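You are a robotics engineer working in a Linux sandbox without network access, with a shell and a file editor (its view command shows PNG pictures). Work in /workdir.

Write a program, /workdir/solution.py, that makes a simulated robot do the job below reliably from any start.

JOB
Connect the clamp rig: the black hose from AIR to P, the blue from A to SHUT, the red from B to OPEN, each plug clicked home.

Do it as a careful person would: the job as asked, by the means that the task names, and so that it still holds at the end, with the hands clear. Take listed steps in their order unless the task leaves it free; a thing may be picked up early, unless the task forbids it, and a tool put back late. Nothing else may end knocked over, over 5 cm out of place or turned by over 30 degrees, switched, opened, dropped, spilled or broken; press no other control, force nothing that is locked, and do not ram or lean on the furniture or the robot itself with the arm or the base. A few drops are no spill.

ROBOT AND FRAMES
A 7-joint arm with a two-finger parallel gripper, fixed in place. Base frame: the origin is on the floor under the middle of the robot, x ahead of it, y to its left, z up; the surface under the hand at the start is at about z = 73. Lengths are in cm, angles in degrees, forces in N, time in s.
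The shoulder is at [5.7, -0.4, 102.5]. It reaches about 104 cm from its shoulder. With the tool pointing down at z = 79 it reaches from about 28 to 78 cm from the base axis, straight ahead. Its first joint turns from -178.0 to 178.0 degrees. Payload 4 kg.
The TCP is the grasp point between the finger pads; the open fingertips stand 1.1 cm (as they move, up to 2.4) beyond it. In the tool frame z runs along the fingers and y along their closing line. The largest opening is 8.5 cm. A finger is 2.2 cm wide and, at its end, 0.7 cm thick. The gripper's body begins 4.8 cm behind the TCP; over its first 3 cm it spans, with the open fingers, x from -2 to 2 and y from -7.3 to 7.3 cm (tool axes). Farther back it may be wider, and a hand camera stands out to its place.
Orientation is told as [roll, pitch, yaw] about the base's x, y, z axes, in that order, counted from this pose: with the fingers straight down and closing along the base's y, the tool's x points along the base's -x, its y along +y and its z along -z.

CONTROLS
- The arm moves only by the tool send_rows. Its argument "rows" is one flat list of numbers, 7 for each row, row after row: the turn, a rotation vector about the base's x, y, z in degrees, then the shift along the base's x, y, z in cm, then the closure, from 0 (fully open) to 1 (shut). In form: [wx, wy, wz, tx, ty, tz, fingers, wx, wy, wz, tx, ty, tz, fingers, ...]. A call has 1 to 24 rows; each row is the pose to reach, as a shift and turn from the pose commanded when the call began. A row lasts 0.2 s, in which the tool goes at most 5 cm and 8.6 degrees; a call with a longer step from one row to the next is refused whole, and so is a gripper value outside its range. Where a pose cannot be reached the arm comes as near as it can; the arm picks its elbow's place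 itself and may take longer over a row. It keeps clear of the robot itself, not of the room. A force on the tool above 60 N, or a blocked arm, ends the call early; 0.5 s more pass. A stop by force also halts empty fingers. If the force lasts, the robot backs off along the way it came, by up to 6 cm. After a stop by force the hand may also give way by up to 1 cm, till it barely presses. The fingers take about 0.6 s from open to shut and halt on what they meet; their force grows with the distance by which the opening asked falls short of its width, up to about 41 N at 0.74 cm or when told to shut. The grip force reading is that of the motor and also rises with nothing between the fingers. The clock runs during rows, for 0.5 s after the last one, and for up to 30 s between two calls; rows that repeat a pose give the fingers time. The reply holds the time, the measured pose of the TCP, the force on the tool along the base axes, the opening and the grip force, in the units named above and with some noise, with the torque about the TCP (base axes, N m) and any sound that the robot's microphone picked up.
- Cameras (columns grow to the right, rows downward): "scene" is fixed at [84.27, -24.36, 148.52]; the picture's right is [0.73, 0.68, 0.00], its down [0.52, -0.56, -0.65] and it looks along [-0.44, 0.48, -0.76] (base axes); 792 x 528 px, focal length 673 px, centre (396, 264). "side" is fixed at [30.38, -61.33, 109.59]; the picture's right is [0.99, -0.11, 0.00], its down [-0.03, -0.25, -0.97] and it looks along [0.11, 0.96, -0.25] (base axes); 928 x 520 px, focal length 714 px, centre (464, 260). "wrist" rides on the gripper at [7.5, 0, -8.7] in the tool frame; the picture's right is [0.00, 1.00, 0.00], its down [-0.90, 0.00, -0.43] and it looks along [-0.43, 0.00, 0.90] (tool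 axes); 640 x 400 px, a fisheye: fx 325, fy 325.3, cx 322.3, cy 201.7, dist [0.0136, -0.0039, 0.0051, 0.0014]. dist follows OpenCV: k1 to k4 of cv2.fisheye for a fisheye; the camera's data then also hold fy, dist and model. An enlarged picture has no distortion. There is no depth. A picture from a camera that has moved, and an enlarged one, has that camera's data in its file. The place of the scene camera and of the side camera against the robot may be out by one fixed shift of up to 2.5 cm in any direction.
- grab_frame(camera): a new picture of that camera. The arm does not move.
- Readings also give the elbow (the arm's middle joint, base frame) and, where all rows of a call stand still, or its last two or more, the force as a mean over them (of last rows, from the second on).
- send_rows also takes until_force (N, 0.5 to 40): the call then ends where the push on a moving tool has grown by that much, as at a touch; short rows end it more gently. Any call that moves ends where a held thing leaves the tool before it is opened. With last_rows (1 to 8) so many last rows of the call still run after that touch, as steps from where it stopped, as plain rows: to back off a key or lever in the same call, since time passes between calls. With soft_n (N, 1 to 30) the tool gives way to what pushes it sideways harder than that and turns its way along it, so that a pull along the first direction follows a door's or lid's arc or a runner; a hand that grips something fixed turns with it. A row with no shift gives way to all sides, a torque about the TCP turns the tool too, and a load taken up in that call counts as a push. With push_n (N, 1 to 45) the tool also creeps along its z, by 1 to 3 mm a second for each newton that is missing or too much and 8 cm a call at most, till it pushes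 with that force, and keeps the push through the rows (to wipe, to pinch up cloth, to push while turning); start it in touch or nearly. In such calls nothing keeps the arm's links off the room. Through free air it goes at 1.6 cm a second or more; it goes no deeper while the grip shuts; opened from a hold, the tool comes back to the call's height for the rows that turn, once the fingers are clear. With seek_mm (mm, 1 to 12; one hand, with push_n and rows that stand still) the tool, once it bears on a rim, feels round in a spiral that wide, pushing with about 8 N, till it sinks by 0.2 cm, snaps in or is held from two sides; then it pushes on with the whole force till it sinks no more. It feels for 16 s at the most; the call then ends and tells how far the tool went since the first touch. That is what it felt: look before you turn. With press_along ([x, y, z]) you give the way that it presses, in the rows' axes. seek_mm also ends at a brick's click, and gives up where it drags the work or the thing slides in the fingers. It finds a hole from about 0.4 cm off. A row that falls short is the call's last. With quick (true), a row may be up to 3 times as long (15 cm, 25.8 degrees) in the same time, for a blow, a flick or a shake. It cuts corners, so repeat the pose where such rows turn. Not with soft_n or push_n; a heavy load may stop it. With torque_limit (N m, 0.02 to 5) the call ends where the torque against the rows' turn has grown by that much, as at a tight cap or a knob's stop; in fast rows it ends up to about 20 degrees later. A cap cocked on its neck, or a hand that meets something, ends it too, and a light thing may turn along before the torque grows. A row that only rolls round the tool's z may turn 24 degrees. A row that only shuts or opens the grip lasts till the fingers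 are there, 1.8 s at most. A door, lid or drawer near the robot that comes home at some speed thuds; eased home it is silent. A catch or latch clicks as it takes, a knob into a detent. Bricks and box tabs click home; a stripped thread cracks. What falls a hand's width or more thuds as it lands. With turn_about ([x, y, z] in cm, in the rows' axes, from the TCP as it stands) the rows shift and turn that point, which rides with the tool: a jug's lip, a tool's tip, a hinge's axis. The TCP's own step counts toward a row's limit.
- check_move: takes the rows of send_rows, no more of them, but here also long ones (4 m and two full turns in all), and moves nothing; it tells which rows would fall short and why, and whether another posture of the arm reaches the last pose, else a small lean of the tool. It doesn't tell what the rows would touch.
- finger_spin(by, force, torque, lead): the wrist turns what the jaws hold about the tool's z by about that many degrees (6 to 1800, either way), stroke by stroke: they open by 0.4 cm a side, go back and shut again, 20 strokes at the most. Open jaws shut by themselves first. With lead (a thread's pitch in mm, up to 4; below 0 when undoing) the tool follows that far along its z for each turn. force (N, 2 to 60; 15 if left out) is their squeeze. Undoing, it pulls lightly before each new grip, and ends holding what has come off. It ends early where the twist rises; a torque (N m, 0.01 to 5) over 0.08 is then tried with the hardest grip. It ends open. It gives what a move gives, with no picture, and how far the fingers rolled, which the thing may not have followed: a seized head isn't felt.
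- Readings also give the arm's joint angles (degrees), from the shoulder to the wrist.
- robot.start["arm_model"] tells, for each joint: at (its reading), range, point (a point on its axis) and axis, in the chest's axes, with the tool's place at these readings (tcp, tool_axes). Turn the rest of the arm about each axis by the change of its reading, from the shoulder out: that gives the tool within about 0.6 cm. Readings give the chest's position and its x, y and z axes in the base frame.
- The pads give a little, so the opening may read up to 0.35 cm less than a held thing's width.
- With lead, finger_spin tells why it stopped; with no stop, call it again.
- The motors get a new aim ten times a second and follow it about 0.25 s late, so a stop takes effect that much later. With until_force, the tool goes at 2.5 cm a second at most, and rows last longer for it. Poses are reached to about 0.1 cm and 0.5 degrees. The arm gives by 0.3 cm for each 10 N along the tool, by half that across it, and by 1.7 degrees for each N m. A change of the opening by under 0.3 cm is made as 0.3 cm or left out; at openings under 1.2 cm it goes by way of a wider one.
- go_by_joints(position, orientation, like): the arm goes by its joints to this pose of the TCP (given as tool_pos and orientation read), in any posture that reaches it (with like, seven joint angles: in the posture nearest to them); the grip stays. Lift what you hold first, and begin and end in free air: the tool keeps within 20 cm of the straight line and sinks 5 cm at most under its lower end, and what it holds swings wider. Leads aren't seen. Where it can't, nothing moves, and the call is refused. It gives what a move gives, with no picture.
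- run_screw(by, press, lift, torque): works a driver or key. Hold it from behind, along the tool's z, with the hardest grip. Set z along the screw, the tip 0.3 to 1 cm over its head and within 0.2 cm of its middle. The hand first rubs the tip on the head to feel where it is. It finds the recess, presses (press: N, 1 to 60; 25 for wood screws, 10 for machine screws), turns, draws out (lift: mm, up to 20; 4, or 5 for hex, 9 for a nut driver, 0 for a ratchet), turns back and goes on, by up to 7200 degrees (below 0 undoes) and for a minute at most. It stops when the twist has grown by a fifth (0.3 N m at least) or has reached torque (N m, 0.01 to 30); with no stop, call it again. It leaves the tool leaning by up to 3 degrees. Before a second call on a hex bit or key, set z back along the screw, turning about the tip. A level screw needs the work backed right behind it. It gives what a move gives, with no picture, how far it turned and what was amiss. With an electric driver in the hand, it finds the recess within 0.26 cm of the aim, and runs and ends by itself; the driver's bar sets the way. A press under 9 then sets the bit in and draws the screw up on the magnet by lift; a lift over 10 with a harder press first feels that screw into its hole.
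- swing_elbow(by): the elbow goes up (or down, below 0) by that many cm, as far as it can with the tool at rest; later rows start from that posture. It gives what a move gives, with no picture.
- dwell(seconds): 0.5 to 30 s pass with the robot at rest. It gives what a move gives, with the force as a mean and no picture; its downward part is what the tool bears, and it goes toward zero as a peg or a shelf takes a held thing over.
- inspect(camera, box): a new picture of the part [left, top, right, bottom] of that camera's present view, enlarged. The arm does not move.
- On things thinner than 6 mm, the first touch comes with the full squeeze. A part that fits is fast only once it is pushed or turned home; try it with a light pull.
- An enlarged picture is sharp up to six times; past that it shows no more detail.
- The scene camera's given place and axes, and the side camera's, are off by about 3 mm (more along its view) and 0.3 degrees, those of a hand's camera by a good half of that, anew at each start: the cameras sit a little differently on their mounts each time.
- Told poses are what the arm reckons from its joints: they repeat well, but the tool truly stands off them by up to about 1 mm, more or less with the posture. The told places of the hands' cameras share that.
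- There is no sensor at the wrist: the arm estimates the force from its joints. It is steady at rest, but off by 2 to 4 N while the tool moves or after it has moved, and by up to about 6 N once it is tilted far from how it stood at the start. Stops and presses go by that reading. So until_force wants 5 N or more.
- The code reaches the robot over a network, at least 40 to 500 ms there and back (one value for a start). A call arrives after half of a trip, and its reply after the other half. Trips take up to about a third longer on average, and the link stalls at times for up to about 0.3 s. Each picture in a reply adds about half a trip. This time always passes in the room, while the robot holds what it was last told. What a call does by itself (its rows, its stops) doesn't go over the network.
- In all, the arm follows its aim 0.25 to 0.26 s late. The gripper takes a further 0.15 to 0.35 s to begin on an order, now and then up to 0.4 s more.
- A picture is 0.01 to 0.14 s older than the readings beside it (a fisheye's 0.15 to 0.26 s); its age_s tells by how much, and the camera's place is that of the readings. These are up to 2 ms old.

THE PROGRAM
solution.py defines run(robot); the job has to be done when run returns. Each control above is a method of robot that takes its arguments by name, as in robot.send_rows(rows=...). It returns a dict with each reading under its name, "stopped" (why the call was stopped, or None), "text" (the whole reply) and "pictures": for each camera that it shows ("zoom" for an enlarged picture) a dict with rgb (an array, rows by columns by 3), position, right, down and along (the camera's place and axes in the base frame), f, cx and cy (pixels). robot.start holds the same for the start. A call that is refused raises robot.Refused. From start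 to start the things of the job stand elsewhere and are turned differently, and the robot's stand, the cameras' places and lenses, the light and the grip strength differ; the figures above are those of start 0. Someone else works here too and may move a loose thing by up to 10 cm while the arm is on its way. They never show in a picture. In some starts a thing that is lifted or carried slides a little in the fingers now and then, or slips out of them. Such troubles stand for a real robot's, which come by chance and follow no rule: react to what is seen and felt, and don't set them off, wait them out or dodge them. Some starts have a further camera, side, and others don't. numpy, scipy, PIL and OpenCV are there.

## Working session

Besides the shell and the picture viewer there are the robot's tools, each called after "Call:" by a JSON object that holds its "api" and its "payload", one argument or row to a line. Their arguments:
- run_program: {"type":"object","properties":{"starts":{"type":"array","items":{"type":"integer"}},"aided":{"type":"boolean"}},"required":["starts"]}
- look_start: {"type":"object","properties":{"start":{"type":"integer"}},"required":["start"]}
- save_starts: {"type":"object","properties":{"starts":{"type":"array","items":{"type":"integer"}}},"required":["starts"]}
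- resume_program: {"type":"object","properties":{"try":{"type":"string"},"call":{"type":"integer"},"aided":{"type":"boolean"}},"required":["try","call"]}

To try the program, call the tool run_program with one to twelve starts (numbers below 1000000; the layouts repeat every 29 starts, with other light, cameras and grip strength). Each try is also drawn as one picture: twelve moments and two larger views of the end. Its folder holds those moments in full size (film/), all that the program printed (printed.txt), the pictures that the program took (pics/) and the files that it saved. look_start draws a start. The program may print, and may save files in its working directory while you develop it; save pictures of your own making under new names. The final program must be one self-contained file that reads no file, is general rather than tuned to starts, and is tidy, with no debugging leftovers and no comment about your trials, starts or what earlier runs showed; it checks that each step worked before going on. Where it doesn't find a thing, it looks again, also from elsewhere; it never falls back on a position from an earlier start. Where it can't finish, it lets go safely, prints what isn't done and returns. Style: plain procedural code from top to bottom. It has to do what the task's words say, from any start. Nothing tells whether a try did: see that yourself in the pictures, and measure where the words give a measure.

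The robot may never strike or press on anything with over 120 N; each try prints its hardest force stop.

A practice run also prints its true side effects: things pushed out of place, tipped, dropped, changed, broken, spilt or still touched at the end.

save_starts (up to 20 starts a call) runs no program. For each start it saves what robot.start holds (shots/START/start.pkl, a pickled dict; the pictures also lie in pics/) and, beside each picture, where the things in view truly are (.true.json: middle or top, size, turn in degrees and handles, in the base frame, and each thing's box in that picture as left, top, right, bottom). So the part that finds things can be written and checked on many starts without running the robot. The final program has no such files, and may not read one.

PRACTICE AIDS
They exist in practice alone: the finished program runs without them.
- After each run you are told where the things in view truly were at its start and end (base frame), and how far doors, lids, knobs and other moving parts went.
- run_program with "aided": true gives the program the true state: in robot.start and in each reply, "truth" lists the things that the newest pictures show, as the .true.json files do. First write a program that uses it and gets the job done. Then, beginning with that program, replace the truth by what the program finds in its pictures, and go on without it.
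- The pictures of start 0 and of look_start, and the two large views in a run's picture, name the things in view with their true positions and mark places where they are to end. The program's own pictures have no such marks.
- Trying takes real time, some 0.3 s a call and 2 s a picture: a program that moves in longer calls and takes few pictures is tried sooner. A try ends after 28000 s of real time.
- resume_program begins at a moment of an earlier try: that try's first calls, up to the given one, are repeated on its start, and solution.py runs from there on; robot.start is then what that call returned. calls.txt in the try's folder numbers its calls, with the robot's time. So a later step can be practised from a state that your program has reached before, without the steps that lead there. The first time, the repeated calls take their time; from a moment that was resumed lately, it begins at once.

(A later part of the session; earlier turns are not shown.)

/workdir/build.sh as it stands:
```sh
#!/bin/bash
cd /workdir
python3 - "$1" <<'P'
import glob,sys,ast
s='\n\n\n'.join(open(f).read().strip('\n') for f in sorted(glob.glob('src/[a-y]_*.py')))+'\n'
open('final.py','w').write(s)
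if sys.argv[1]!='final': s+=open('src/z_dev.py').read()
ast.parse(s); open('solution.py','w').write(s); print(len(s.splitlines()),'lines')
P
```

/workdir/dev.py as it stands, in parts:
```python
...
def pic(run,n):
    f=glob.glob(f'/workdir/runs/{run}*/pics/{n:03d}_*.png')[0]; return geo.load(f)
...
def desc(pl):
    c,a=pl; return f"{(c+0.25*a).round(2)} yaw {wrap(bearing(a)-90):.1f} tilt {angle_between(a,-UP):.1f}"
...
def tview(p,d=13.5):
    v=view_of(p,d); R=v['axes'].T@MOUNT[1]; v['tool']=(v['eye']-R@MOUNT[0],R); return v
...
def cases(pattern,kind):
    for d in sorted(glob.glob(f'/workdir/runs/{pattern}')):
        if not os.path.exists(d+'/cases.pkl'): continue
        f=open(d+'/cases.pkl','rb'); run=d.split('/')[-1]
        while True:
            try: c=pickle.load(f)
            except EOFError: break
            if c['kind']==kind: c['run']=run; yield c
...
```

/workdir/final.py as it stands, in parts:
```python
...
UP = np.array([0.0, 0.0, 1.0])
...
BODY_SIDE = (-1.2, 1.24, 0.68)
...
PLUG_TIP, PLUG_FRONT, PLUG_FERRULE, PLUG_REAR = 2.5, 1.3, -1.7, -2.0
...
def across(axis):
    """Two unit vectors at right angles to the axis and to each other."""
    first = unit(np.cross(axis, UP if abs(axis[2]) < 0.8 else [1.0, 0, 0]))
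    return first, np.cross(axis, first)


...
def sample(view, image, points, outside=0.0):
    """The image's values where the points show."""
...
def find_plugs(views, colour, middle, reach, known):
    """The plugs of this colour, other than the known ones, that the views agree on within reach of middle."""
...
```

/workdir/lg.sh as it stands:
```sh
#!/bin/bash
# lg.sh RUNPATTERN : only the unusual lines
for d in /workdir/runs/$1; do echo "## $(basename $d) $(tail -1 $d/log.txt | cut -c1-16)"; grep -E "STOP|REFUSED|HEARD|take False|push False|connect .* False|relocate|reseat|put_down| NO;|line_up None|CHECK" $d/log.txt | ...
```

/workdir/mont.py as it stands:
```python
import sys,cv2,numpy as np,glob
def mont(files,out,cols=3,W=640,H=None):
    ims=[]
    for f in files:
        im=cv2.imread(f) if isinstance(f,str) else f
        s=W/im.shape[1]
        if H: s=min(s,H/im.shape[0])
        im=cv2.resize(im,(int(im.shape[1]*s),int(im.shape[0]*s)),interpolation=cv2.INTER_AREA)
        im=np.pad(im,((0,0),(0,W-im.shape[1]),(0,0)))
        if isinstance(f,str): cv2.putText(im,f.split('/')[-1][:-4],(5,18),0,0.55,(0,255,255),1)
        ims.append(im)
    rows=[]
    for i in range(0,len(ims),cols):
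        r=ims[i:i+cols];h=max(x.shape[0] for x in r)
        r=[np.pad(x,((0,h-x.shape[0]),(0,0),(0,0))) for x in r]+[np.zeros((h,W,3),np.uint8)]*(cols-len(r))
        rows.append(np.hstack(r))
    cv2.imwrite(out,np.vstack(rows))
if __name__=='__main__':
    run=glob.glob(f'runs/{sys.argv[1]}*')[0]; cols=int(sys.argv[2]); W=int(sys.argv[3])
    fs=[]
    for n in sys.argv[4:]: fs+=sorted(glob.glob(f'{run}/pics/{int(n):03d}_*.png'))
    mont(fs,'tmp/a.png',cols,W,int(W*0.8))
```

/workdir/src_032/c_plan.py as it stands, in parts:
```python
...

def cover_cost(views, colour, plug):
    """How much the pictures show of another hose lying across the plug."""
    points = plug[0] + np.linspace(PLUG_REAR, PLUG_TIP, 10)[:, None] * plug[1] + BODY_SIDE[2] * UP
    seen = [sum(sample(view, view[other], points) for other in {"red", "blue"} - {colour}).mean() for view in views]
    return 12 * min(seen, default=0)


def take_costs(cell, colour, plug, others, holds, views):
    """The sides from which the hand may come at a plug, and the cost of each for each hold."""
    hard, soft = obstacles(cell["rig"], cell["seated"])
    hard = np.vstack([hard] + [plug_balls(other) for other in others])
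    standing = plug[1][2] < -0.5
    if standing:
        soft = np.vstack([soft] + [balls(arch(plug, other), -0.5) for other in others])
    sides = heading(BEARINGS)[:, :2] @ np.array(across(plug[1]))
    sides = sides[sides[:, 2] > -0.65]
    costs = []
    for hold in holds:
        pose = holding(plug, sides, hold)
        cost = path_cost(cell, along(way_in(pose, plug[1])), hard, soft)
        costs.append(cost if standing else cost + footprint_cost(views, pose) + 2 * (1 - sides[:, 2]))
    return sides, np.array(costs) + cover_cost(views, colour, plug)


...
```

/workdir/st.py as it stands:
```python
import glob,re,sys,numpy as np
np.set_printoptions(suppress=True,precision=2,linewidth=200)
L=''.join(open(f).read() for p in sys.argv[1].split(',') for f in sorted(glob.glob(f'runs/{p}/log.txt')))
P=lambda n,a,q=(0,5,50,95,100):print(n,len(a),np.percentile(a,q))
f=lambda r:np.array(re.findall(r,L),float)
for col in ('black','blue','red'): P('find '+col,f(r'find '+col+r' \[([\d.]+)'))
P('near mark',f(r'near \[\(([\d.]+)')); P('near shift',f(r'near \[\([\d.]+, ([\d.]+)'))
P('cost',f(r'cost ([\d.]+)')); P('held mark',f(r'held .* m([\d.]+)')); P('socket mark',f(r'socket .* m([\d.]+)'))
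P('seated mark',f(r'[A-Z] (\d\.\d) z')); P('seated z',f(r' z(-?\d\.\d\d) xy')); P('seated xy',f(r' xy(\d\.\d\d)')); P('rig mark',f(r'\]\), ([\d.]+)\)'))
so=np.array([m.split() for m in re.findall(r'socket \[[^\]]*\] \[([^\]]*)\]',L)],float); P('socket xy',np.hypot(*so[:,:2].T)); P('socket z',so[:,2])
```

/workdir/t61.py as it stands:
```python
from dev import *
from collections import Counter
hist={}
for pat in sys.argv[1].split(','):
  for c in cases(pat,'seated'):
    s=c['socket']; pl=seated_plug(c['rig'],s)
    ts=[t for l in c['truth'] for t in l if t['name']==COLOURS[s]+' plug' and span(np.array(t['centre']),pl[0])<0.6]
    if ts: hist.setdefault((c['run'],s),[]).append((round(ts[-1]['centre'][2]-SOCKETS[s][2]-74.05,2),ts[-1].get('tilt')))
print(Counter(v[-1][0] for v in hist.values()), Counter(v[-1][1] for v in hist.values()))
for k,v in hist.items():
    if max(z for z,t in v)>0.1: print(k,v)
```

View /workdir/tmp/a.png

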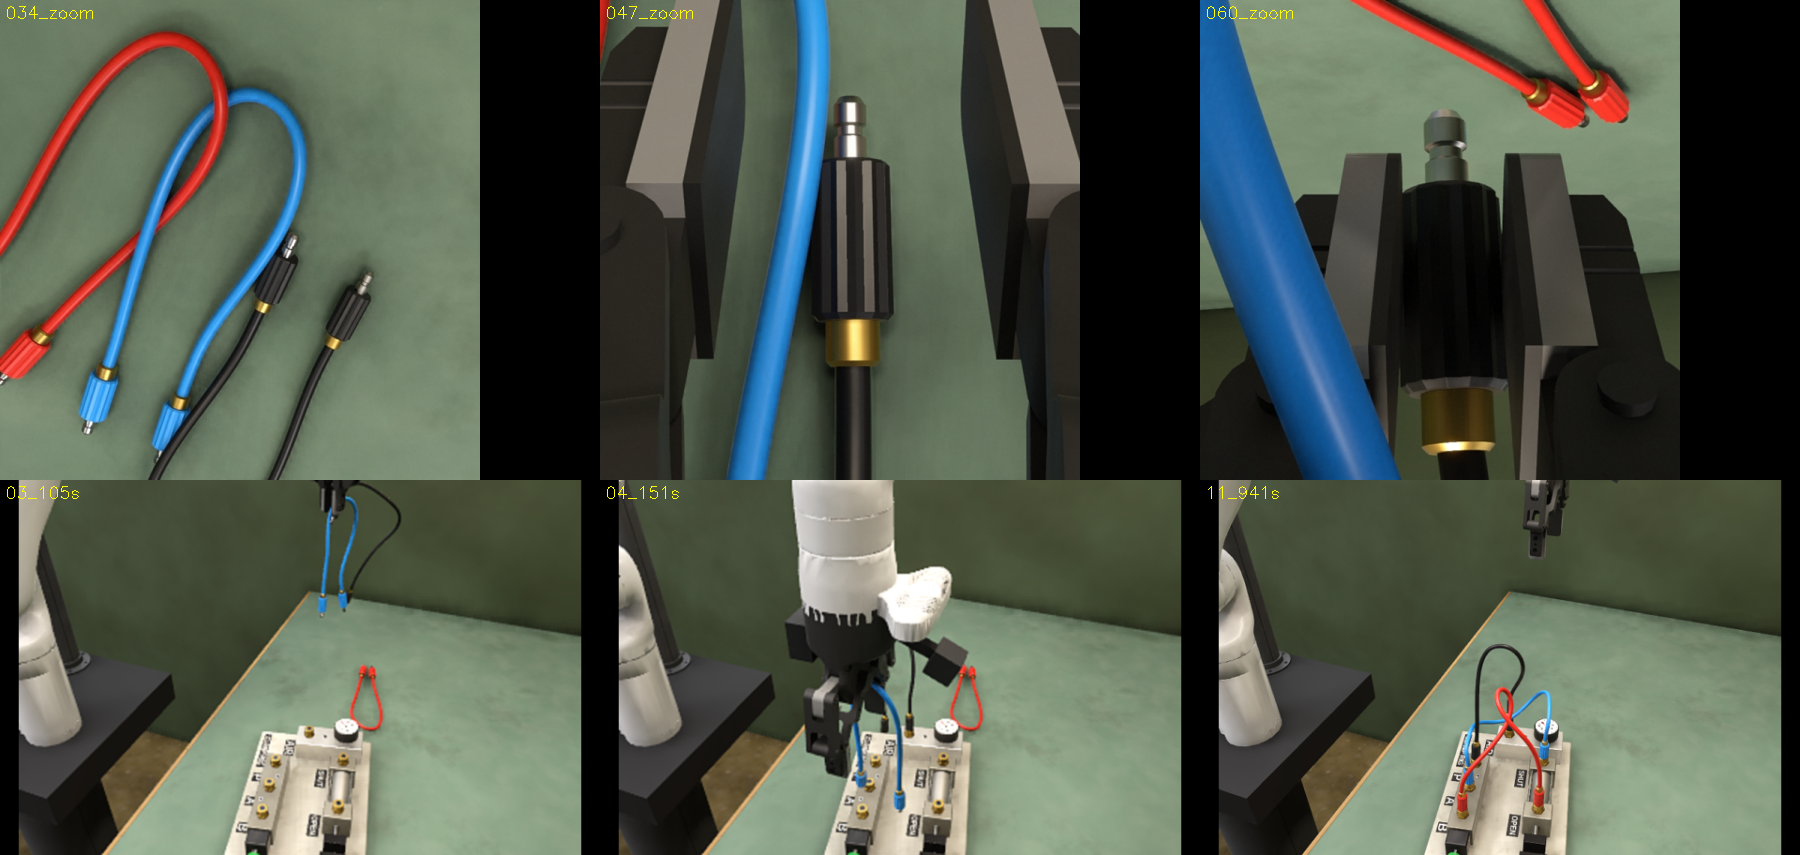

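```bash
cd /workdir && cat dev.py && cat > t64.py <<'E'
from dev import *
rows=[]
for pat in sys.argv[1].split(','):
  for c in cases(pat,'find'):
    if not c['found'] or c['found'][0][1][2]<-0.5: continue
    views=load_views(c) if 'load_views' in globals() else c['views']
    out=[]
    for plug in c['found']:
        line=plug[0]+np.linspace(PLUG_REAR,PLUG_TIP,10)[:,None]*plug[1]
        pts=line+np.array([0.68*UP,0.95*across(plug[1])[0],-0.95*across(plug[1])[0]])[:,None]
        seen=[sum(sample(v,v[o],pts) for o in {'red','blue'}-{c['colour']}).mean(-1) for v in views]
        out.append((np.min(seen,0).round(2).tolist(),np.median(seen,0).round(2).tolist()))
    if max(max(o[1]) for o in out)>0.1: print(c['run'],c['colour'],out)
E
```

```text
import numpy as np,cv2,json,glob,os,sys,time,pickle
from mont import mont
np.set_printoptions(suppress=True,linewidth=160)
src=''.join(open(f).read() for f in sorted(glob.glob('/workdir/src/[a-y]_*.py')))
exec(compile(src,'src','exec'))
import geo
def pic(run,n):
    f=glob.glob(f'/workdir/runs/{run}*/pics/{n:03d}_*.png')[0]; return geo.load(f)
def overlay(p,items,crop=None,up=1):
    v=view_of(p,30); im=cv2.cvtColor(p['rgb'],cv2.COLOR_RGB2BGR)
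    im=cv2.resize(im,None,fx=up,fy=up,interpolation=cv2.INTER_CUBIC); allp=[]
    for model,c,a in items:
        uv=(project(v,edge_points(v,model,c,a)[0])+0.5)*up-0.5; allp.append(uv)
        for q in uv: cv2.circle(im,tuple(np.clip(np.rint(q*4),-9999,99999).astype(int).tolist()),4,(0,255,0),-1,cv2.LINE_AA,2)
    if crop and allp:
        m=np.vstack(allp); m=((m.min(0)+m.max(0))/2).astype(int); im=cv2.getRectSubPix(im,(crop,crop),(float(m[0]),float(m[1])))
    return im
def desc(pl):
    c,a=pl; return f"{(c+0.25*a).round(2)} yaw {wrap(bearing(a)-90):.1f} tilt {angle_between(a,-UP):.1f}"
_s0=pickle.load(open('/workdir/shots/0/start.pkl','rb'))
_R0=Rotation.from_euler('xyz',_s0['orientation'],degrees=True).as_matrix()@TOOL_DOWN
_v0=view_of(_s0['pictures']['wrist'],30); MOUNT=(_R0.T@(_v0['eye']-_s0['tool_pos']),_v0['axes']@_R0)
def tview(p,d=13.5):
    v=view_of(p,d); R=v['axes'].T@MOUNT[1]; v['tool']=(v['eye']-R@MOUNT[0],R); return v
def rundir(run): return sorted(glob.glob(f'/workdir/runs/{run}*'))[0]
def pfile(run,k): return [f for f in sorted(glob.glob(rundir(run)+'/pics/*.png'),key=lambda f:int(f.split('/')[-1].split('_')[0])) if '/000_' not in f][k-1]
def pk(run,k): return geo.load(pfile(run,k))

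def cases(pattern,kind):
    for d in sorted(glob.glob(f'/workdir/runs/{pattern}')):
        if not os.path.exists(d+'/cases.pkl'): continue
        f=open(d+'/cases.pkl','rb'); run=d.split('/')[-1]
        while True:
            try: c=pickle.load(f)
            except EOFError: break
            if c['kind']==kind: c['run']=run; yield c
def rundir(run): return f'/workdir/runs/{run}' if os.path.isdir(f'/workdir/runs/{run}') else sorted(glob.glob(f'/workdir/runs/{run}*'))[0]
def cviews(c):
    out=[]
    for k,scale,eye,tool in c['views']:
        p=pk(c['run'],k); v=view_of(p,p['f']/scale); v['eye']=eye; v['tool']=tool; v['k']=k; out.append(v)
    return out
def ctruth(c,colour):
    ts={}
    for l in c['truth']:
        for t in l:
            if t['name']==colour+' plug' and all(np.linalg.norm(np.array(t['centre'])-k)>0.5 for k in ts): ts[tuple(t['centre'])]=t
    return list(ts.values())
```

```bash
cd /workdir && sed -i "s/views=load_views(c) if 'load_views' in globals() else c\['views'\]/views=cviews(c)/" t64.py && time python3 t64.py "030_*,031_*,032_*,027_*" && python3 - <<'E'
from dev import *
views=[tview(pic('033_start401',k),30) for k in (32,34,37)]
plugs=find_plugs(views,'black',np.array([56,32,74.]),12,[])
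for plug in plugs:
    line=plug[0]+np.linspace(PLUG_REAR,PLUG_TIP,10)[:,None]*plug[1]
    pts=line+np.array([0.68*UP,0.95*across(plug[1])[0],-0.95*across(plug[1])[0]])[:,None]
    print(desc(plug),np.round([sum(sample(v,v[o],pts) for o in {'red','blue'}).mean(-1) for v in views],2))
E
```

```text
030_start233 black [([0.0, 0.0, 0.10000000149011612], [0.10000000149011612, 0.0, 0.20000000298023224]), ([0.0, 0.0, 0.0], [0.0, 0.0, 0.0])]
030_start234 black [([0.0, 0.0, 0.0], [0.0, 0.0, 0.0]), ([0.0, 0.0, 0.4000000059604645], [0.019999999552965164, 0.0, 0.4000000059604645])]
030_start234 black [([0.0, 0.0, 0.0], [0.0, 0.0, 0.0]), ([0.0, 0.0, 0.30000001192092896], [0.0, 0.0, 0.38999998569488525])]
030_start242 black [([0.0, 0.0, 0.0], [0.0, 0.0, 0.0]), ([0.0, 0.0, 0.0], [0.0, 0.0, 0.20999999344348907])]
031_start247 black [([0.0, 0.0, 0.0], [0.0, 0.0, 0.0]), ([0.05999999865889549, 0.0, 0.10000000149011612], [0.05999999865889549, 0.10000000149011612, 0.10000000149011612])]
031_start248 black [([0.0, 0.0, 0.0], [0.0, 0.0, 0.0]), ([0.0, 0.0, 0.550000011920929], [0.019999999552965164, 0.0, 0.6000000238418579])]
031_start249 blue [([0.0, 0.25999999046325684, 0.0], [0.0, 0.30000001192092896, 0.0]), ([0.0, 0.0, 0.0], [0.0, 0.0, 0.0])]
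031_start254 black [([0.0, 0.0, 0.0], [0.0, 0.0, 0.0]), ([0.30000001192092896, 0.30000001192092896, 0.0], [0.3100000023841858, 0.30000001192092896, 0.17000000178813934])]
031_start255 blue [([0.0, 0.0, 0.0], [0.0, 0.0, 0.0]), ([0.0, 0.10000000149011612, 0.0], [0.0, 0.10000000149011612, 0.0])]
032_start291 black [([0.0, 0.0, 0.10000000149011612], [0.10000000149011612, 0.0, 0.20000000298023224]), ([0.0, 0.0, 0.0], [0.0, 0.0, 0.0])]
032_start292 black [([0.0, 0.0, 0.0], [0.0, 0.0, 0.0]), ([0.0, 0.0, 0.4000000059604645], [0.0, 0.0, 0.4000000059604645])]
032_start292 black [([0.0, 0.0, 0.0], [0.0, 0.0, 0.0]), ([0.0, 0.0, 0.4000000059604645], [0.0, 0.0, 0.4000000059604645])]
032_start312 black [([0.0, 0.0, 0.0], [0.0, 0.0, 0.0]), ([0.30000001192092896, 0.30000001192092896, 0.0], [0.3199999928474426, 0.30000001192092896, 0.11999999731779099])]
032_start313 black [([0.0, 0.0, 0.25], [0.10000000149011612, 0.0, 0.3400000035762787]), ([0.0, 0.0, 0.0], [0.0, 0.0, 0.0])]
032_start313 black [([0.0, 0.0, 0.28999999165534973], [0.10000000149011612, 0.0, 0.30000001192092896]), ([0.0, 0.0, 0.0], [0.0, 0.0, 0.0])]
032_start313 blue [([0.0, 0.0, 0.0], [0.0, 0.0, 0.0]), ([0.0, 0.09000000357627869, 0.0], [0.0, 0.10000000149011612, 0.0])]
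032_start316 black [([0.0, 0.0, 0.0], [0.0, 0.0, 0.0]), ([0.0, 0.0, 0.5899999737739563], [0.0, 0.0, 0.6200000047683716])]
027_start213 black [([0.0, 0.0, 0.0], [0.0, 0.0, 0.0]), ([0.0, 0.0, 0.0], [0.0, 0.0, 0.20000000298023224])]
027_start218 black [([0.0, 0.0, 0.0], [0.0, 0.0, 0.0]), ([0.0, 0.09000000357627869, 0.10000000149011612], [0.09000000357627869, 0.10000000149011612, 0.20000000298023224])]
027_start219 black [([0.0, 0.0, 0.0], [0.0, 0.0, 0.0]), ([0.10000000149011612, 0.0, 0.47999998927116394], [0.20000000298023224, 0.0, 0.5])]
027_start220 blue [([0.0, 0.0, 0.0], [0.0, 0.0, 0.0]), ([0.0, 0.10000000149011612, 0.0], [0.0, 0.10000000149011612, 0.0])]
027_start220 blue [([0.0, 0.30000001192092896, 0.0], [0.0, 0.3499999940395355, 0.0]), ([0.0, 0.0, 0.0], [0.0, 0.0, 0.0])]
[56.26 33.92 73.99] yaw -93.5 tilt 97.2 [[0.   0.   0.56]
 [0.   0.   0.85]
 [0.   0.   0.83]]
[56.06 29.98 73.82] yaw -93.0 tilt 89.5 [[0. 0. 0.]
 [0. 0. 0.]
 [0. 0. 0.]]
real	0m19.552s
user	0m18.125s
sys	0m0.280s
```

```bash
cd /workdir && python3 - <<'E'
p='src/c_plan.py'; s=open(p).read()
old=s[s.index('def cover_cost'):s.index('def take_costs')]
new='''def cover_cost(views, colour, plug):
    """How much the pictures show of another hose lying across the plug or against its sides."""
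    offsets = np.array([BODY_SIDE[2] * UP, 0.95 * across(plug[1])[0], -0.95 * across(plug[1])[0]])
    lines = plug[0] + np.linspace(PLUG_REAR, PLUG_TIP, 10)[:, None] * plug[1] + offsets[:, None]
    seen = [sum(sample(view, view[other], lines) for other in {"red", "blue"} - {colour}).mean(-1) for view in views]
    return np.min(seen, 0) @ [12, 8, 8] if views else 0


'''
s=s.replace(old,new); open(p,'w').write(s)
E
awk 'length>120' src/c_plan.py; cat > seq.py <<'E'
import sys,glob
short={'grab_frame':'G','go_by_joints':'J','send_rows':'.','inspect':'i','check_move':'c'}
for f in sorted(glob.glob(f'runs/{sys.argv[1]}/calls.txt')):
    print(f.split('/')[1],''.join(short.get(l.split()[-1],'?') for l in open(f)))
E
python3 seq.py "033_start40[0258]"; python3 seq.py "033_start41*"
```

```text
033_start400 GJ.i.i.i.i.i.iJ.G.G.GJ.i.i.iJcJc..i.....J..i.i.ii...........J.i.i.iJ.i.i.iJc..i..........J.i.i.iJ.i.i.iJc..i......i.i.ii............J.i.i.iJ.G.G.GJ.i.i.iJcJc..i.......J.i.i.iJ.G.G.GJ.i.i.iJcJc..i.....J..i..J.....J.i.i.iJ.G.G.GJ.i.i.iJcJc..i.....J..i.i.ii............J.i.i.iJ.i.i.iJc..i......i.i.ii............J.i.i.iJ.G.G.GJ.i.i.iJcJc..i.....J..i.i.ii............J.i.i.iJ.i.i.iJc..i.......i.i.ii.............J.i.i.i.
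033_start402 GJ.i.i.i.i.i.iJ.G.G.GJ.i.i.iJcJc..i.....J..i.i.ii............J.i.i.iJ.i.i.iJc..i......i.i.ii...........J.i.i.iJ.G.G.GJ.i.i.iJcJc..i.....J..i.i.ii............J.i.i.iJ.i.i.iJc..i.......i.i.ii............J.i.i.iJ.G.G.GJ.i.i.iJcJc..i.....J..i.i.ii............J.i.i.iJ.i.i.iJc..i......i.i.ii............J.i.i.i.
033_start405 G.J.i.i.i.i.i.iJ.G.G.GJ.i.i.iJ..i..........J.i.i.iJ.G.G.GJ.i.i.iJcJc..i.....J..i.i.ii...........J.i.i.iJ.i.i.iJc..i......i.i.ii...........J.i.i.iJ.G.G.GJ.i.i.iJcJc..i.....J..i.i.ii...........J.i.i.iJ.i.i.iJc..i.......i.i.ii...........J.i.i.iJ.G.G.GJ.i.i.iJcJc..i.....J..i.i.ii...........J.i.i.iJ.i.i.iJc..i.......i.i.ii............J.i.i.i.
033_start408 GJ.i.i.i.i.i.iJ.G.G.GJ.i.i.iJcJc..i.....J.i.i.iJ.G.G.GJ.i.i.iJcJc..i.....J..i.i.ii............J.i.i.iJ.i.i.iJc..i......i.i.ii...........J.i.i.iJ.G.G.GJ.i.i.iJcJc..i.....J..i.i.ii...........J.i.i.iJ.i.i.iJc..i.......i.i.ii............J.i.i.iJ.G.G.GJ.i.i.iJcJc..i.....J..i.i.ii............J.i.i.iJ.i.i.iJc..i......i.i.ii............J.i.i.i.
033_start410 GJ.i.i.i.i.i.iJ.G.G.GJ.i.i.iJcJc..i.....J..i.i.ii...........J.i.i.iJ.i.i.iJc..i......i.i.ii...........J.i.i.iJ.G.G.GJ.i.i.iJcJc..i........J.i.i.iJ.G.G.GJ.i.i.iJcJc..i.....J..i.i.ii...........J.i.i.iJ.i.i.iJc..i.......i.i.ii...........J.i.i.iJ.G.G.GJ.i.i.iJcJc..i.......J.i.i.iJ.G.G.GJ.i.i.iJcJc..i.....J..i.i.ii...........J.i.i.iJ.i.i.iJc..i.......i.i.ii............J.i.i.i.
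033_start411 GJ.i.i.i.i.i.iJ.G.G.GJ.i.i.iJcJc..i.....J..i.i.ii............J.i.i.iJ.i.i.iJc..i......i.i.ii............J.i.i.iJ.G.G.GJ.i.i.iJcJc..i.....J..i.i.ii............J.i.i.iJ.i.i.iJc..i......J.i.i.iJ.i.i.iJc..i.......i.i.ii.............J.i.i.iJ.G.G.GJ.i.i.iJcJc..i.....J..i.i.ii.............J.i.i.iJ.i.i.iJc..i......i.i.ii............J.i.i.i.
```

View /workdir/runs/033_start400/film.png

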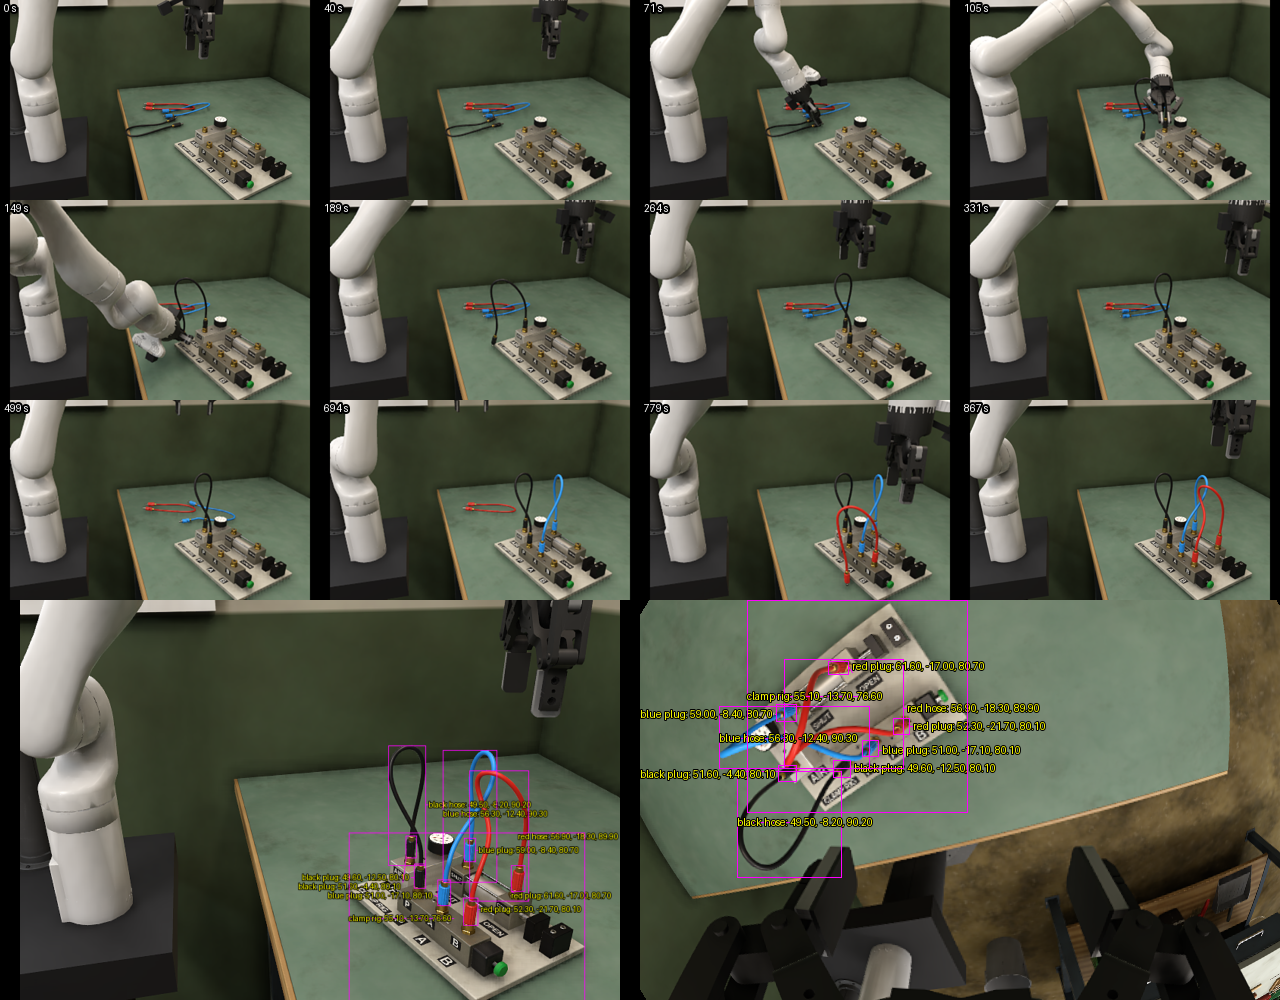

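```bash
cd /workdir && ./build.sh
```

```text
1427 lines
```

Call:
{"api": "run_program", "payload": {
  "starts": [430,437,429,432,422,423,428,436,421,416,413,420],
  "aided": true
}}

```text
start 430: the program ran to its end; ended at 568 s after 342 calls; force stops 0; side effects: none; picture: runs/034_start430/film.png
truly, at the start (base frame, cm): black hose middle [45.6, 32.7, 73.9]; black plug middle [56.1, 34.1, 73.9], turned -82.0 degrees; black plug middle [55.9, 30.1, 73.7], turned -93.0 degrees; blue hose middle [55.7, 37.8, 73.9]; blue plug middle [45.2, 36.2, 73.8], turned 99.0 degrees; blue plug middle [45.2, 40.2, 73.7], turned 90.0 degrees; red hose middle [56.5, 42.8, 73.6]; red plug middle [45.9, 44.4, 73.7], turned 68.0 degrees; red plug middle [47.3, 48.2, 73.7], turned 69.0 degrees; clamp rig middle [52.8, 0.9, 76.6], turned -78.0 degrees
truly, at the end (base frame, cm): black hose middle [47.9, 6.7, 90.3]; black plug middle [47.3, 2.6, 80.1], turned 1.0 degrees; black plug middle [50.0, 10.5, 80.1], turned -54.0 degrees; blue hose middle [54.2, 1.1, 90.1]; blue plug middle [48.3, -2.1, 80.1], turned 134.0 degrees; blue plug middle [57.1, 5.9, 80.7], turned 36.0 degrees; red hose middle [53.9, -3.4, 89.9]; red plug middle [58.8, -3.0, 80.7], turned 74.0 degrees; red plug middle [49.3, -6.8, 80.1], turned -63.0 degrees; clamp rig middle [52.8, 0.9, 76.6], turned -78.0 degrees
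All six plugs are clicked home.

start 437: the program ran to its end; ended at 554 s after 304 calls; force stops 0; side effects: none; picture: runs/034_start437/film.png
truly, at the start (base frame, cm): black hose middle [32.8, -22.0, 73.5]; black plug middle [34.4, -32.6, 73.9], turned -172.0 degrees; black plug middle [30.2, -32.3, 73.7], turned 177.0 degrees; blue hose middle [38.2, -40.8, 73.5]; blue plug middle [35.7, -30.3, 73.9], turned 13.0 degrees; blue plug middle [39.8, -30.3, 73.7], turned 3.0 degrees; red hose middle [49.1, -37.4, 73.5]; red plug middle [43.3, -28.3, 73.9], turned 33.0 degrees; red plug middle [47.4, -26.9, 73.7], turned 21.0 degrees; clamp rig middle [4.2, -42.6, 76.6], turned 164.0 degrees
truly, at the end (base frame, cm): black hose middle [11.6, -40.9, 90.1]; black plug middle [8.1, -38.5, 80.1], turned -132.0 degrees; black plug middle [14.0, -44.5, 80.1], turned 132.0 degrees; blue hose middle [6.3, -43.3, 89.4]; blue plug middle [3.5, -37.3, 80.1], turned 48.0 degrees; blue plug middle [6.6, -48.7, 80.7], turned 154.0 degrees; red hose middle [-1.1, -41.5, 89.8]; red plug middle [-1.1, -36.0, 80.1], turned 48.0 degrees; red plug middle [-2.1, -46.3, 80.6], turned 107.0 degrees; clamp rig middle [4.2, -42.6, 76.6], turned 164.0 degrees
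All six plugs are clicked home.

start 429: the program ran to its end; ended at 653 s after 349 calls; force stops 0; side effects: none; picture: runs/034_start429/film.png
truly, at the start (base frame, cm): black hose middle [36.3, 8.4, 73.5]; black plug middle [46.1, 12.7, 73.9], turned -65.0 degrees; black plug middle [46.9, 8.5, 73.7], turned -78.0 degrees; blue hose middle [55.6, 19.3, 74.1]; blue plug middle [45.4, 15.6, 73.9], turned 113.0 degrees; blue plug middle [45.3, 20.1, 73.8], turned 104.0 degrees; red hose middle [50.2, 23.1, 73.7]; red plug middle [39.6, 24.0, 73.8], turned 81.0 degrees; red plug middle [40.7, 28.0, 73.7], turned 74.0 degrees
truly, at the end (base frame, cm): black hose middle [49.4, -8.6, 90.3]; black plug middle [49.6, -12.5, 80.1], turned 28.0 degrees; black plug middle [51.5, -4.4, 80.1], turned -48.0 degrees; blue hose middle [54.6, -10.6, 89.0]; blue plug middle [51.0, -17.1, 80.1], turned 110.0 degrees; blue plug middle [59.0, -8.4, 80.7], turned -33.0 degrees; red hose middle [57.1, -17.6, 89.6]; red plug middle [52.3, -21.7, 80.1], turned 110.0 degrees; red plug middle [61.6, -17.1, 80.7], turned -55.0 degrees; clamp rig middle [55.1, -13.7, 76.6], turned -74.0 degrees
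All six plugs are clicked home.

start 432: the program ran to its end; ended at 643 s after 365 calls; force stops 0; side effects: none; picture: runs/034_start432/film.png
truly, at the start (base frame, cm): black hose middle [32.3, 22.1, 73.6]; black plug middle [42.5, 25.2, 73.9], turned -75.0 degrees; black plug middle [42.8, 21.2, 73.7], turned -83.0 degrees; blue hose middle [45.7, 28.7, 73.6]; blue plug middle [35.3, 25.8, 73.9], turned 105.0 degrees; blue plug middle [35.2, 30.1, 73.7], turned 95.0 degrees; red hose middle [45.8, 35.1, 73.6]; red plug middle [35.1, 33.5, 73.9], turned 98.0 degrees; red plug middle [35.5, 37.7, 73.7], turned 88.0 degrees
truly, at the end (base frame, cm): black hose middle [42.6, -1.4, 90.1]; black plug middle [40.1, -5.7, 80.1], turned -73.0 degrees; black plug middle [45.5, 0.8, 80.1], turned -83.0 degrees; blue hose middle [45.4, -6.7, 89.5]; blue plug middle [39.3, -10.4, 80.1], turned 134.0 degrees; blue plug middle [50.4, -6.1, 80.7], turned -72.0 degrees; red hose middle [44.6, -14.3, 89.8]; red plug middle [38.5, -15.2, 80.1], turned 121.0 degrees; red plug middle [48.9, -15.0, 80.7], turned -109.0 degrees; clamp rig middle [44.6, -9.2, 76.6], turned -100.0 degrees
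All six plugs are clicked home.

start 422: the program ran to its end; ended at 568 s after 302 calls; force stops 0; side effects: none; picture: runs/034_start422/film.png
truly, at the start (base frame, cm): black hose middle [40.6, 16.7, 73.6]; black plug middle [50.9, 19.6, 73.9], turned -75.0 degrees; black plug middle [51.0, 15.4, 73.7], turned -85.0 degrees; blue hose middle [50.7, 23.7, 73.6]; blue plug middle [40.3, 20.8, 73.9], turned 105.0 degrees; blue plug middle [40.2, 25.0, 73.7], turned 95.0 degrees; red hose middle [49.9, 31.1, 73.5]; red plug middle [39.8, 27.6, 73.9], turned 110.0 degrees; red plug middle [39.3, 31.9, 73.7], turned 98.0 degrees
truly, at the end (base frame, cm): black hose middle [44.4, 3.0, 90.2]; black plug middle [42.8, -1.4, 80.1], turned -25.0 degrees; black plug middle [47.4, 5.6, 80.1], turned -67.0 degrees; blue hose middle [48.2, -1.8, 89.5]; blue plug middle [42.6, -6.2, 80.1], turned 141.0 degrees; blue plug middle [53.1, -0.7, 80.7], turned -65.0 degrees; red hose middle [47.7, -9.9, 89.7]; red plug middle [42.3, -11.0, 80.1], turned 137.0 degrees; red plug middle [52.6, -9.7, 80.7], turned -151.0 degrees; clamp rig middle [47.7, -4.4, 76.6], turned -93.0 degrees
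All six plugs are clicked home.

start 423: the program ran to its end; ended at 674 s after 340 calls; force stops 0; side effects: none; picture: runs/034_start423/film.png
truly, at the start (base frame, cm): black hose middle [36.8, 23.5, 73.5]; black plug middle [47.1, 20.4, 73.7], turned -73.0 degrees; black plug middle [45.2, 17.0, 73.7], turned -119.0 degrees; blue hose middle [45.9, 28.7, 74.6]; blue plug middle [36.4, 22.8, 73.7], turned 98.0 degrees; blue plug middle [35.2, 30.3, 73.7], turned 95.0 degrees; red hose middle [47.0, 32.5, 73.9]; red plug middle [36.5, 34.4, 73.8], turned 77.0 degrees; red plug middle [38.0, 38.2, 73.7], turned 69.0 degrees; clamp rig middle [44.3, -2.6, 76.6], turned -63.0 degrees
truly, at the end (base frame, cm): black hose middle [38.5, 1.4, 90.5]; black plug middle [39.1, 5.9, 80.1], turned 93.0 degrees; black plug middle [38.6, -2.5, 80.1], turned -168.0 degrees; blue hose middle [43.3, -0.8, 89.2]; blue plug middle [47.1, 3.3, 80.7], turned 149.0 degrees; blue plug middle [40.9, -6.7, 80.1], turned -26.0 degrees; red hose middle [47.0, -6.4, 89.6]; red plug middle [43.1, -11.0, 80.1], turned 139.0 degrees; red plug middle [51.2, -4.7, 80.7], turned -71.0 degrees; clamp rig middle [44.3, -2.6, 76.6], turned -63.0 degrees
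All six plugs are clicked home.

start 428: the program ran to its end; ended at 533 s after 302 calls; force stops 0; side effects: none; picture: runs/034_start428/film.png
truly, at the start (base frame, cm): black hose middle [40.4, 29.8, 73.5]; black plug middle [51.0, 28.7, 73.7], turned -116.0 degrees; black plug middle [49.8, 24.9, 73.8], turned -90.0 degrees; blue hose middle [51.0, 31.7, 74.0]; blue plug middle [41.4, 25.3, 74.2], turned 120.0 degrees; blue plug middle [40.1, 34.8, 73.7], turned 90.0 degrees; red hose middle [52.5, 39.0, 73.5]; red plug middle [42.0, 37.8, 73.9], turned 97.0 degrees; red plug middle [42.2, 41.9, 73.7], turned 87.0 degrees; clamp rig middle [47.4, 5.3, 76.6], turned -101.0 degrees
truly, at the end (base frame, cm): black hose middle [46.1, 11.6, 90.4]; black plug middle [43.0, 8.9, 80.1], turned -56.0 degrees; black plug middle [48.5, 15.2, 80.1], turned -100.0 degrees; blue hose middle [47.7, 7.3, 89.3]; blue plug middle [42.1, 4.2, 80.1], turned 129.0 degrees; blue plug middle [53.2, 8.2, 80.7], turned -113.0 degrees; red hose middle [46.5, -0.1, 89.7]; red plug middle [41.2, -0.6, 80.1], turned 138.0 degrees; red plug middle [51.6, -0.6, 80.7], turned -167.0 degrees; clamp rig middle [47.4, 5.3, 76.6], turned -101.0 degrees
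All six plugs are clicked home.

start 436: the program ran to its end; ended at 538 s after 309 calls; force stops 0; side effects: none; picture: runs/034_start436/film.png
truly, at the start (base frame, cm): black hose middle [42.2, 30.7, 73.5]; black plug middle [43.8, 41.2, 73.9], turned -8.0 degrees; black plug middle [47.9, 39.6, 73.7], turned -20.0 degrees; blue hose middle [40.8, 45.2, 73.5]; blue plug middle [35.2, 36.0, 73.9], turned 149.0 degrees; blue plug middle [32.1, 39.0, 73.7], turned 137.0 degrees; red hose middle [34.3, 51.3, 73.5]; red plug middle [29.8, 41.6, 73.9], turned 156.0 degrees; red plug middle [26.4, 44.2, 73.7], turned 144.0 degrees; clamp rig middle [63.4, 17.7, 76.6], turned -68.0 degrees
truly, at the end (base frame, cm): black hose middle [59.3, 20.5, 89.5]; black plug middle [58.8, 26.6, 80.1], turned 126.0 degrees; black plug middle [57.7, 18.3, 80.1], turned 145.0 degrees; blue hose middle [62.4, 19.9, 89.2]; blue plug middle [59.6, 14.0, 80.1], turned 148.0 degrees; blue plug middle [66.6, 23.4, 80.7], turned -144.0 degrees; red hose middle [65.8, 12.5, 89.7]; red plug middle [61.4, 9.5, 80.1], turned 158.0 degrees; red plug middle [70.1, 15.1, 80.7], turned -137.0 degrees; clamp rig middle [63.4, 17.7, 76.6], turned -68.0 degrees
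All six plugs are clicked home.

start 421: the program ran to its end; ended at 916 s after 447 calls; force stops 0; side effects: none; picture: runs/034_start421/film.png
truly, at the start (base frame, cm): black hose middle [32.5, 10.2, 73.5]; black plug middle [40.8, 16.9, 73.9], turned -50.0 degrees; black plug middle [42.8, 13.0, 73.7], turned -63.0 degrees; blue hose middle [50.7, 23.0, 73.5]; blue plug middle [40.3, 20.6, 73.9], turned 104.0 degrees; blue plug middle [40.2, 24.8, 73.7], turned 92.0 degrees; red hose middle [50.2, 33.7, 73.5]; red plug middle [40.6, 28.9, 73.9], turned 118.0 degrees; red plug middle [39.6, 33.1, 73.7], turned 105.0 degrees
truly, at the end (base frame, cm): black hose middle [45.7, -6.0, 90.1]; black plug middle [45.6, -1.4, 80.1], turned 127.0 degrees; black plug middle [44.6, -9.7, 80.1], turned 140.0 degrees; blue hose middle [49.2, -7.5, 89.1]; blue plug middle [46.5, -14.1, 80.1], turned 142.0 degrees; blue plug middle [53.4, -4.5, 80.7], turned -4.0 degrees; red hose middle [52.5, -14.8, 89.5]; red plug middle [57.0, -12.7, 80.7], turned 111.0 degrees; red plug middle [48.5, -18.5, 80.1], turned -69.0 degrees; clamp rig middle [50.3, -10.2, 76.6], turned -66.0 degrees
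All six plugs are clicked home.

start 416: the program ran to its end; ended at 633 s after 306 calls; force stops 0; side effects: none; picture: runs/034_start416/film.png
truly, at the start (base frame, cm): black hose middle [40.6, 13.3, 73.6]; black plug middle [51.3, 14.7, 73.9], turned -82.0 degrees; black plug middle [50.7, 10.4, 73.7], turned -94.0 degrees; blue hose middle [55.7, 18.6, 73.6]; blue plug middle [45.3, 16.1, 73.9], turned 102.0 degrees; blue plug middle [45.2, 20.1, 73.7], turned 94.0 degrees; red hose middle [54.7, 26.2, 73.5]; red plug middle [44.5, 22.9, 73.9], turned 109.0 degrees; red plug middle [44.2, 27.2, 73.7], turned 96.0 degrees
truly, at the end (base frame, cm): black hose middle [58.5, -6.4, 90.2]; black plug middle [62.5, -2.8, 80.1], turned 72.0 degrees; black plug middle [55.5, -7.4, 80.1], turned 141.0 degrees; blue hose middle [59.2, -11.0, 89.4]; blue plug middle [53.3, -11.6, 80.1], turned 119.0 degrees; blue plug middle [65.1, -10.8, 80.7], turned 158.0 degrees; red hose middle [56.3, -17.1, 89.8]; red plug middle [51.1, -15.9, 80.1], turned 127.0 degrees; red plug middle [61.0, -18.8, 80.7], turned 177.0 degrees; clamp rig middle [58.7, -12.0, 76.6], turned -117.0 degrees
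All six plugs are clicked home.

start 413: the program ran to its end; ended at 549 s after 306 calls; force stops 0; side effects: none; picture: runs/034_start413/film.png
truly, at the start (base frame, cm): black hose middle [35.7, 21.6, 73.5]; black plug middle [46.5, 21.9, 73.9], turned -88.0 degrees; black plug middle [45.5, 17.6, 73.7], turned -100.0 degrees; blue hose middle [45.7, 28.0, 73.5]; blue plug middle [35.3, 26.0, 73.9], turned 100.0 degrees; blue plug middle [35.2, 30.0, 73.7], turned 91.0 degrees; red hose middle [46.8, 34.9, 73.5]; red plug middle [36.2, 34.0, 73.9], turned 96.0 degrees; red plug middle [36.6, 38.2, 73.7], turned 84.0 degrees; clamp rig middle [45.3, -7.1, 76.6], turned -108.0 degrees
truly, at the end (base frame, cm): black hose middle [43.9, 0.8, 90.2]; black plug middle [41.4, -3.0, 80.1], turned -55.0 degrees; black plug middle [47.6, 2.6, 80.1], turned -49.0 degrees; blue hose middle [46.3, -4.5, 89.3]; blue plug middle [39.9, -7.6, 80.1], turned 128.0 degrees; blue plug middle [51.5, -4.9, 80.7], turned -72.0 degrees; red hose middle [44.5, -11.7, 89.8]; red plug middle [38.5, -12.2, 80.1], turned 128.0 degrees; red plug middle [48.7, -13.5, 80.7], turned -108.0 degrees; clamp rig middle [45.3, -7.1, 76.6], turned -108.0 degrees
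All six plugs are clicked home.

start 420: the program ran to its end; ended at 578 s after 304 calls; force stops 0; side effects: none; picture: runs/034_start420/film.png
truly, at the start (base frame, cm): black hose middle [33.4, 27.5, 73.9]; black plug middle [43.7, 24.6, 73.9], turned -101.0 degrees; black plug middle [41.7, 20.9, 73.7], turned -117.0 degrees; blue hose middle [45.7, 33.0, 73.5]; blue plug middle [35.3, 30.9, 73.9], turned 99.0 degrees; blue plug middle [35.2, 35.0, 73.7], turned 91.0 degrees; red hose middle [44.8, 39.2, 73.7]; red plug middle [34.2, 38.3, 73.9], turned 97.0 degrees; red plug middle [34.6, 42.4, 73.7], turned 85.0 degrees
truly, at the end (base frame, cm): black hose middle [43.3, 3.4, 90.0]; black plug middle [43.4, 8.2, 80.1], turned 106.0 degrees; black plug middle [41.9, -0.1, 80.1], turned 133.0 degrees; blue hose middle [46.7, 1.6, 89.3]; blue plug middle [43.5, -4.6, 80.1], turned 158.0 degrees; blue plug middle [51.1, 4.5, 80.7], turned -26.0 degrees; red hose middle [49.7, -4.9, 89.6]; red plug middle [45.1, -9.1, 80.1], turned 149.0 degrees; red plug middle [54.1, -3.9, 80.7], turned -61.0 degrees; clamp rig middle [47.5, -1.0, 76.6], turned -70.0 degrees
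All six plugs are clicked home.
```

```bash
cd /workdir && ./lg.sh "034_*" 220; python3 st.py "034_*"; python3 t61.py "034_*"
```

```text
## 034_start413 [305 p82 547s] c
## 034_start416 [305 p82 630s] c
## 034_start420 [303 p82 575s] c
## 034_start421 [446 p122 913s] 
[39 p14 81s] STOP  10: the force on the tool changed by as much as was asked; the commanded po [42.94, 26.77, 76.33] [-1.1, 1.4, -1.7] [37.5, 38.3, 1.8, 126.1, 5.0, -5.3, -8.2]
[42 p14 86s] put_down
[42 p14 86s] relocate
[42 p14 86s] == connect AIR False cpu 8
[173 p49 335s] put_down
[173 p49 335s] relocate
[173 p49 335s] == connect A False cpu 26
[306 p84 615s] put_down
[306 p84 615s] relocate
[306 p84 615s] == connect B False cpu 45
[341 p94 692s] put_down
[341 p94 692s] relocate
[341 p94 692s] == connect B False cpu 51
## 034_start422 [301 p82 566s] c
## 034_start423 [339 p92 671s] c
[235 p64 461s] put_down
[235 p64 461s] relocate
[235 p64 461s] == connect B False cpu 32
## 034_start428 [301 p82 530s] c
## 034_start429 [348 p95 650s] c
[36 p14 69s] STOP  4: the held thing left the tool; the commanded pose is now the measured one [45.08, 12.31, 80.73] [-0.7, 0.8, -0.6] [20.1, 28.5, 3.4, 134.6, 14.2, -5.5, -14.5]
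[36 p14 69s] take False cost 3.6 [-0.08  0.    2.1 ] a80.0 s0.0 side[ 0.  -0.2  1. ] Lnan w0 spin0 arc0 land73 near [(3.99, 0.17)] width 0.0 22.7 q[ 20  28   3 135  14  -6 -14] | true [46.1, 12.7, 73.9] y-65.0 t98
[39 p14 74s] put_down
[39 p14 74s] relocate
[39 p14 74s] == connect AIR False cpu 8
[230 p67 429s] STOP  6: force [59.66, -6.82, 83.13] [2.7, 3.2, 0.1] [3.0, 61.4, -19.2, 64.1, 48.7, 89.8, 37.8]
## 034_start430 [341 p92 566s] c
[236 p64 405s] put_down
[236 p64 405s] relocate
[236 p64 405s] == connect B False cpu 32
## 034_start432 [364 p99 640s] c
[39 p14 77s] STOP  6: the held thing left the tool; the commanded pose is now the measured one [41.48, 21.09, 82.35] [-0.5, 0.1, -1.4] [77.0, 34.0, 44.6, 137.4, 34.2, -9.3, -72.8]
[39 p14 77s] take False cost 6.5 [-0.11  0.    2.37] a63.0 s0.0 side[ 0. -0.  1.] L179 w206 spin75 arc0 land-74 near [(4.0, 0.04)] width 0.0 26.2 q[ 77  34  45 137  34  -9 -73] | true [42.8, 21.2, 73.7] y-83.0 t92
[42 p14 82s] put_down
[42 p14 82s] == connect AIR False cpu 7
[118 p35 202s] STOP  5: the held thing left the tool; the commanded pose is now the measured one [41.82, 11.5, 81.7] [-1.8, 0.8, 0.7] [37.9, 48.7, -5.8, 97.5, 35.2, 72.0, 9.5]
[118 p35 202s] take False cost 3.2 [-0.26  0.    2.08] a51.0 s0.0 side[-1.   0.   0.1] L-151 w115 spin34 arc100 land107 near [(5.04, 0.06)] width 0.0 24.1 q[38 49 -6 98 35 72 10] | true [41.5, 5.5, 75.3] y-89.0 t12
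[121 p35 207s] put_down
[121 p35 207s] == connect P False cpu 17
## 034_start436 [308 p82 535s] c
## 034_start437 [303 p82 551s] c
find black 29 [1.33 3.61 3.94 4.47 4.52]
find blue 25 [3.54 3.65 4.68 5.12 5.14]
find red 28 [3.48 3.88 4.59 4.82 4.95]
near mark 81 [3.76 3.99 4.93 5.36 5.74]
near shift 81 [0.01 0.02 0.09 0.19 0.28]
cost 81 [ 0.5  0.8  3.7  8.3 11. ]
held mark 144 [ 6.6   7.61  8.8   9.79 10.2 ]
socket mark 72 [0.48 0.51 0.57 0.68 0.71]
seated mark 271 [2.5  3.75 4.6  5.1  5.3 ]
seated z 271 [-0.12 -0.07  0.04  0.21  0.29]
seated xy 271 [0.01 0.02 0.09 0.17 0.22]
rig mark 93 [0.58 0.6  0.68 0.72 0.73]
socket xy 72 [0.01 0.02 0.08 0.17 0.25]
socket z 72 [-0.13 -0.08  0.03  0.1   0.14]
Counter({0.05: 71, -0.05: 1}) Counter({1: 50, 0: 15, 2: 6, 3: 1})
```

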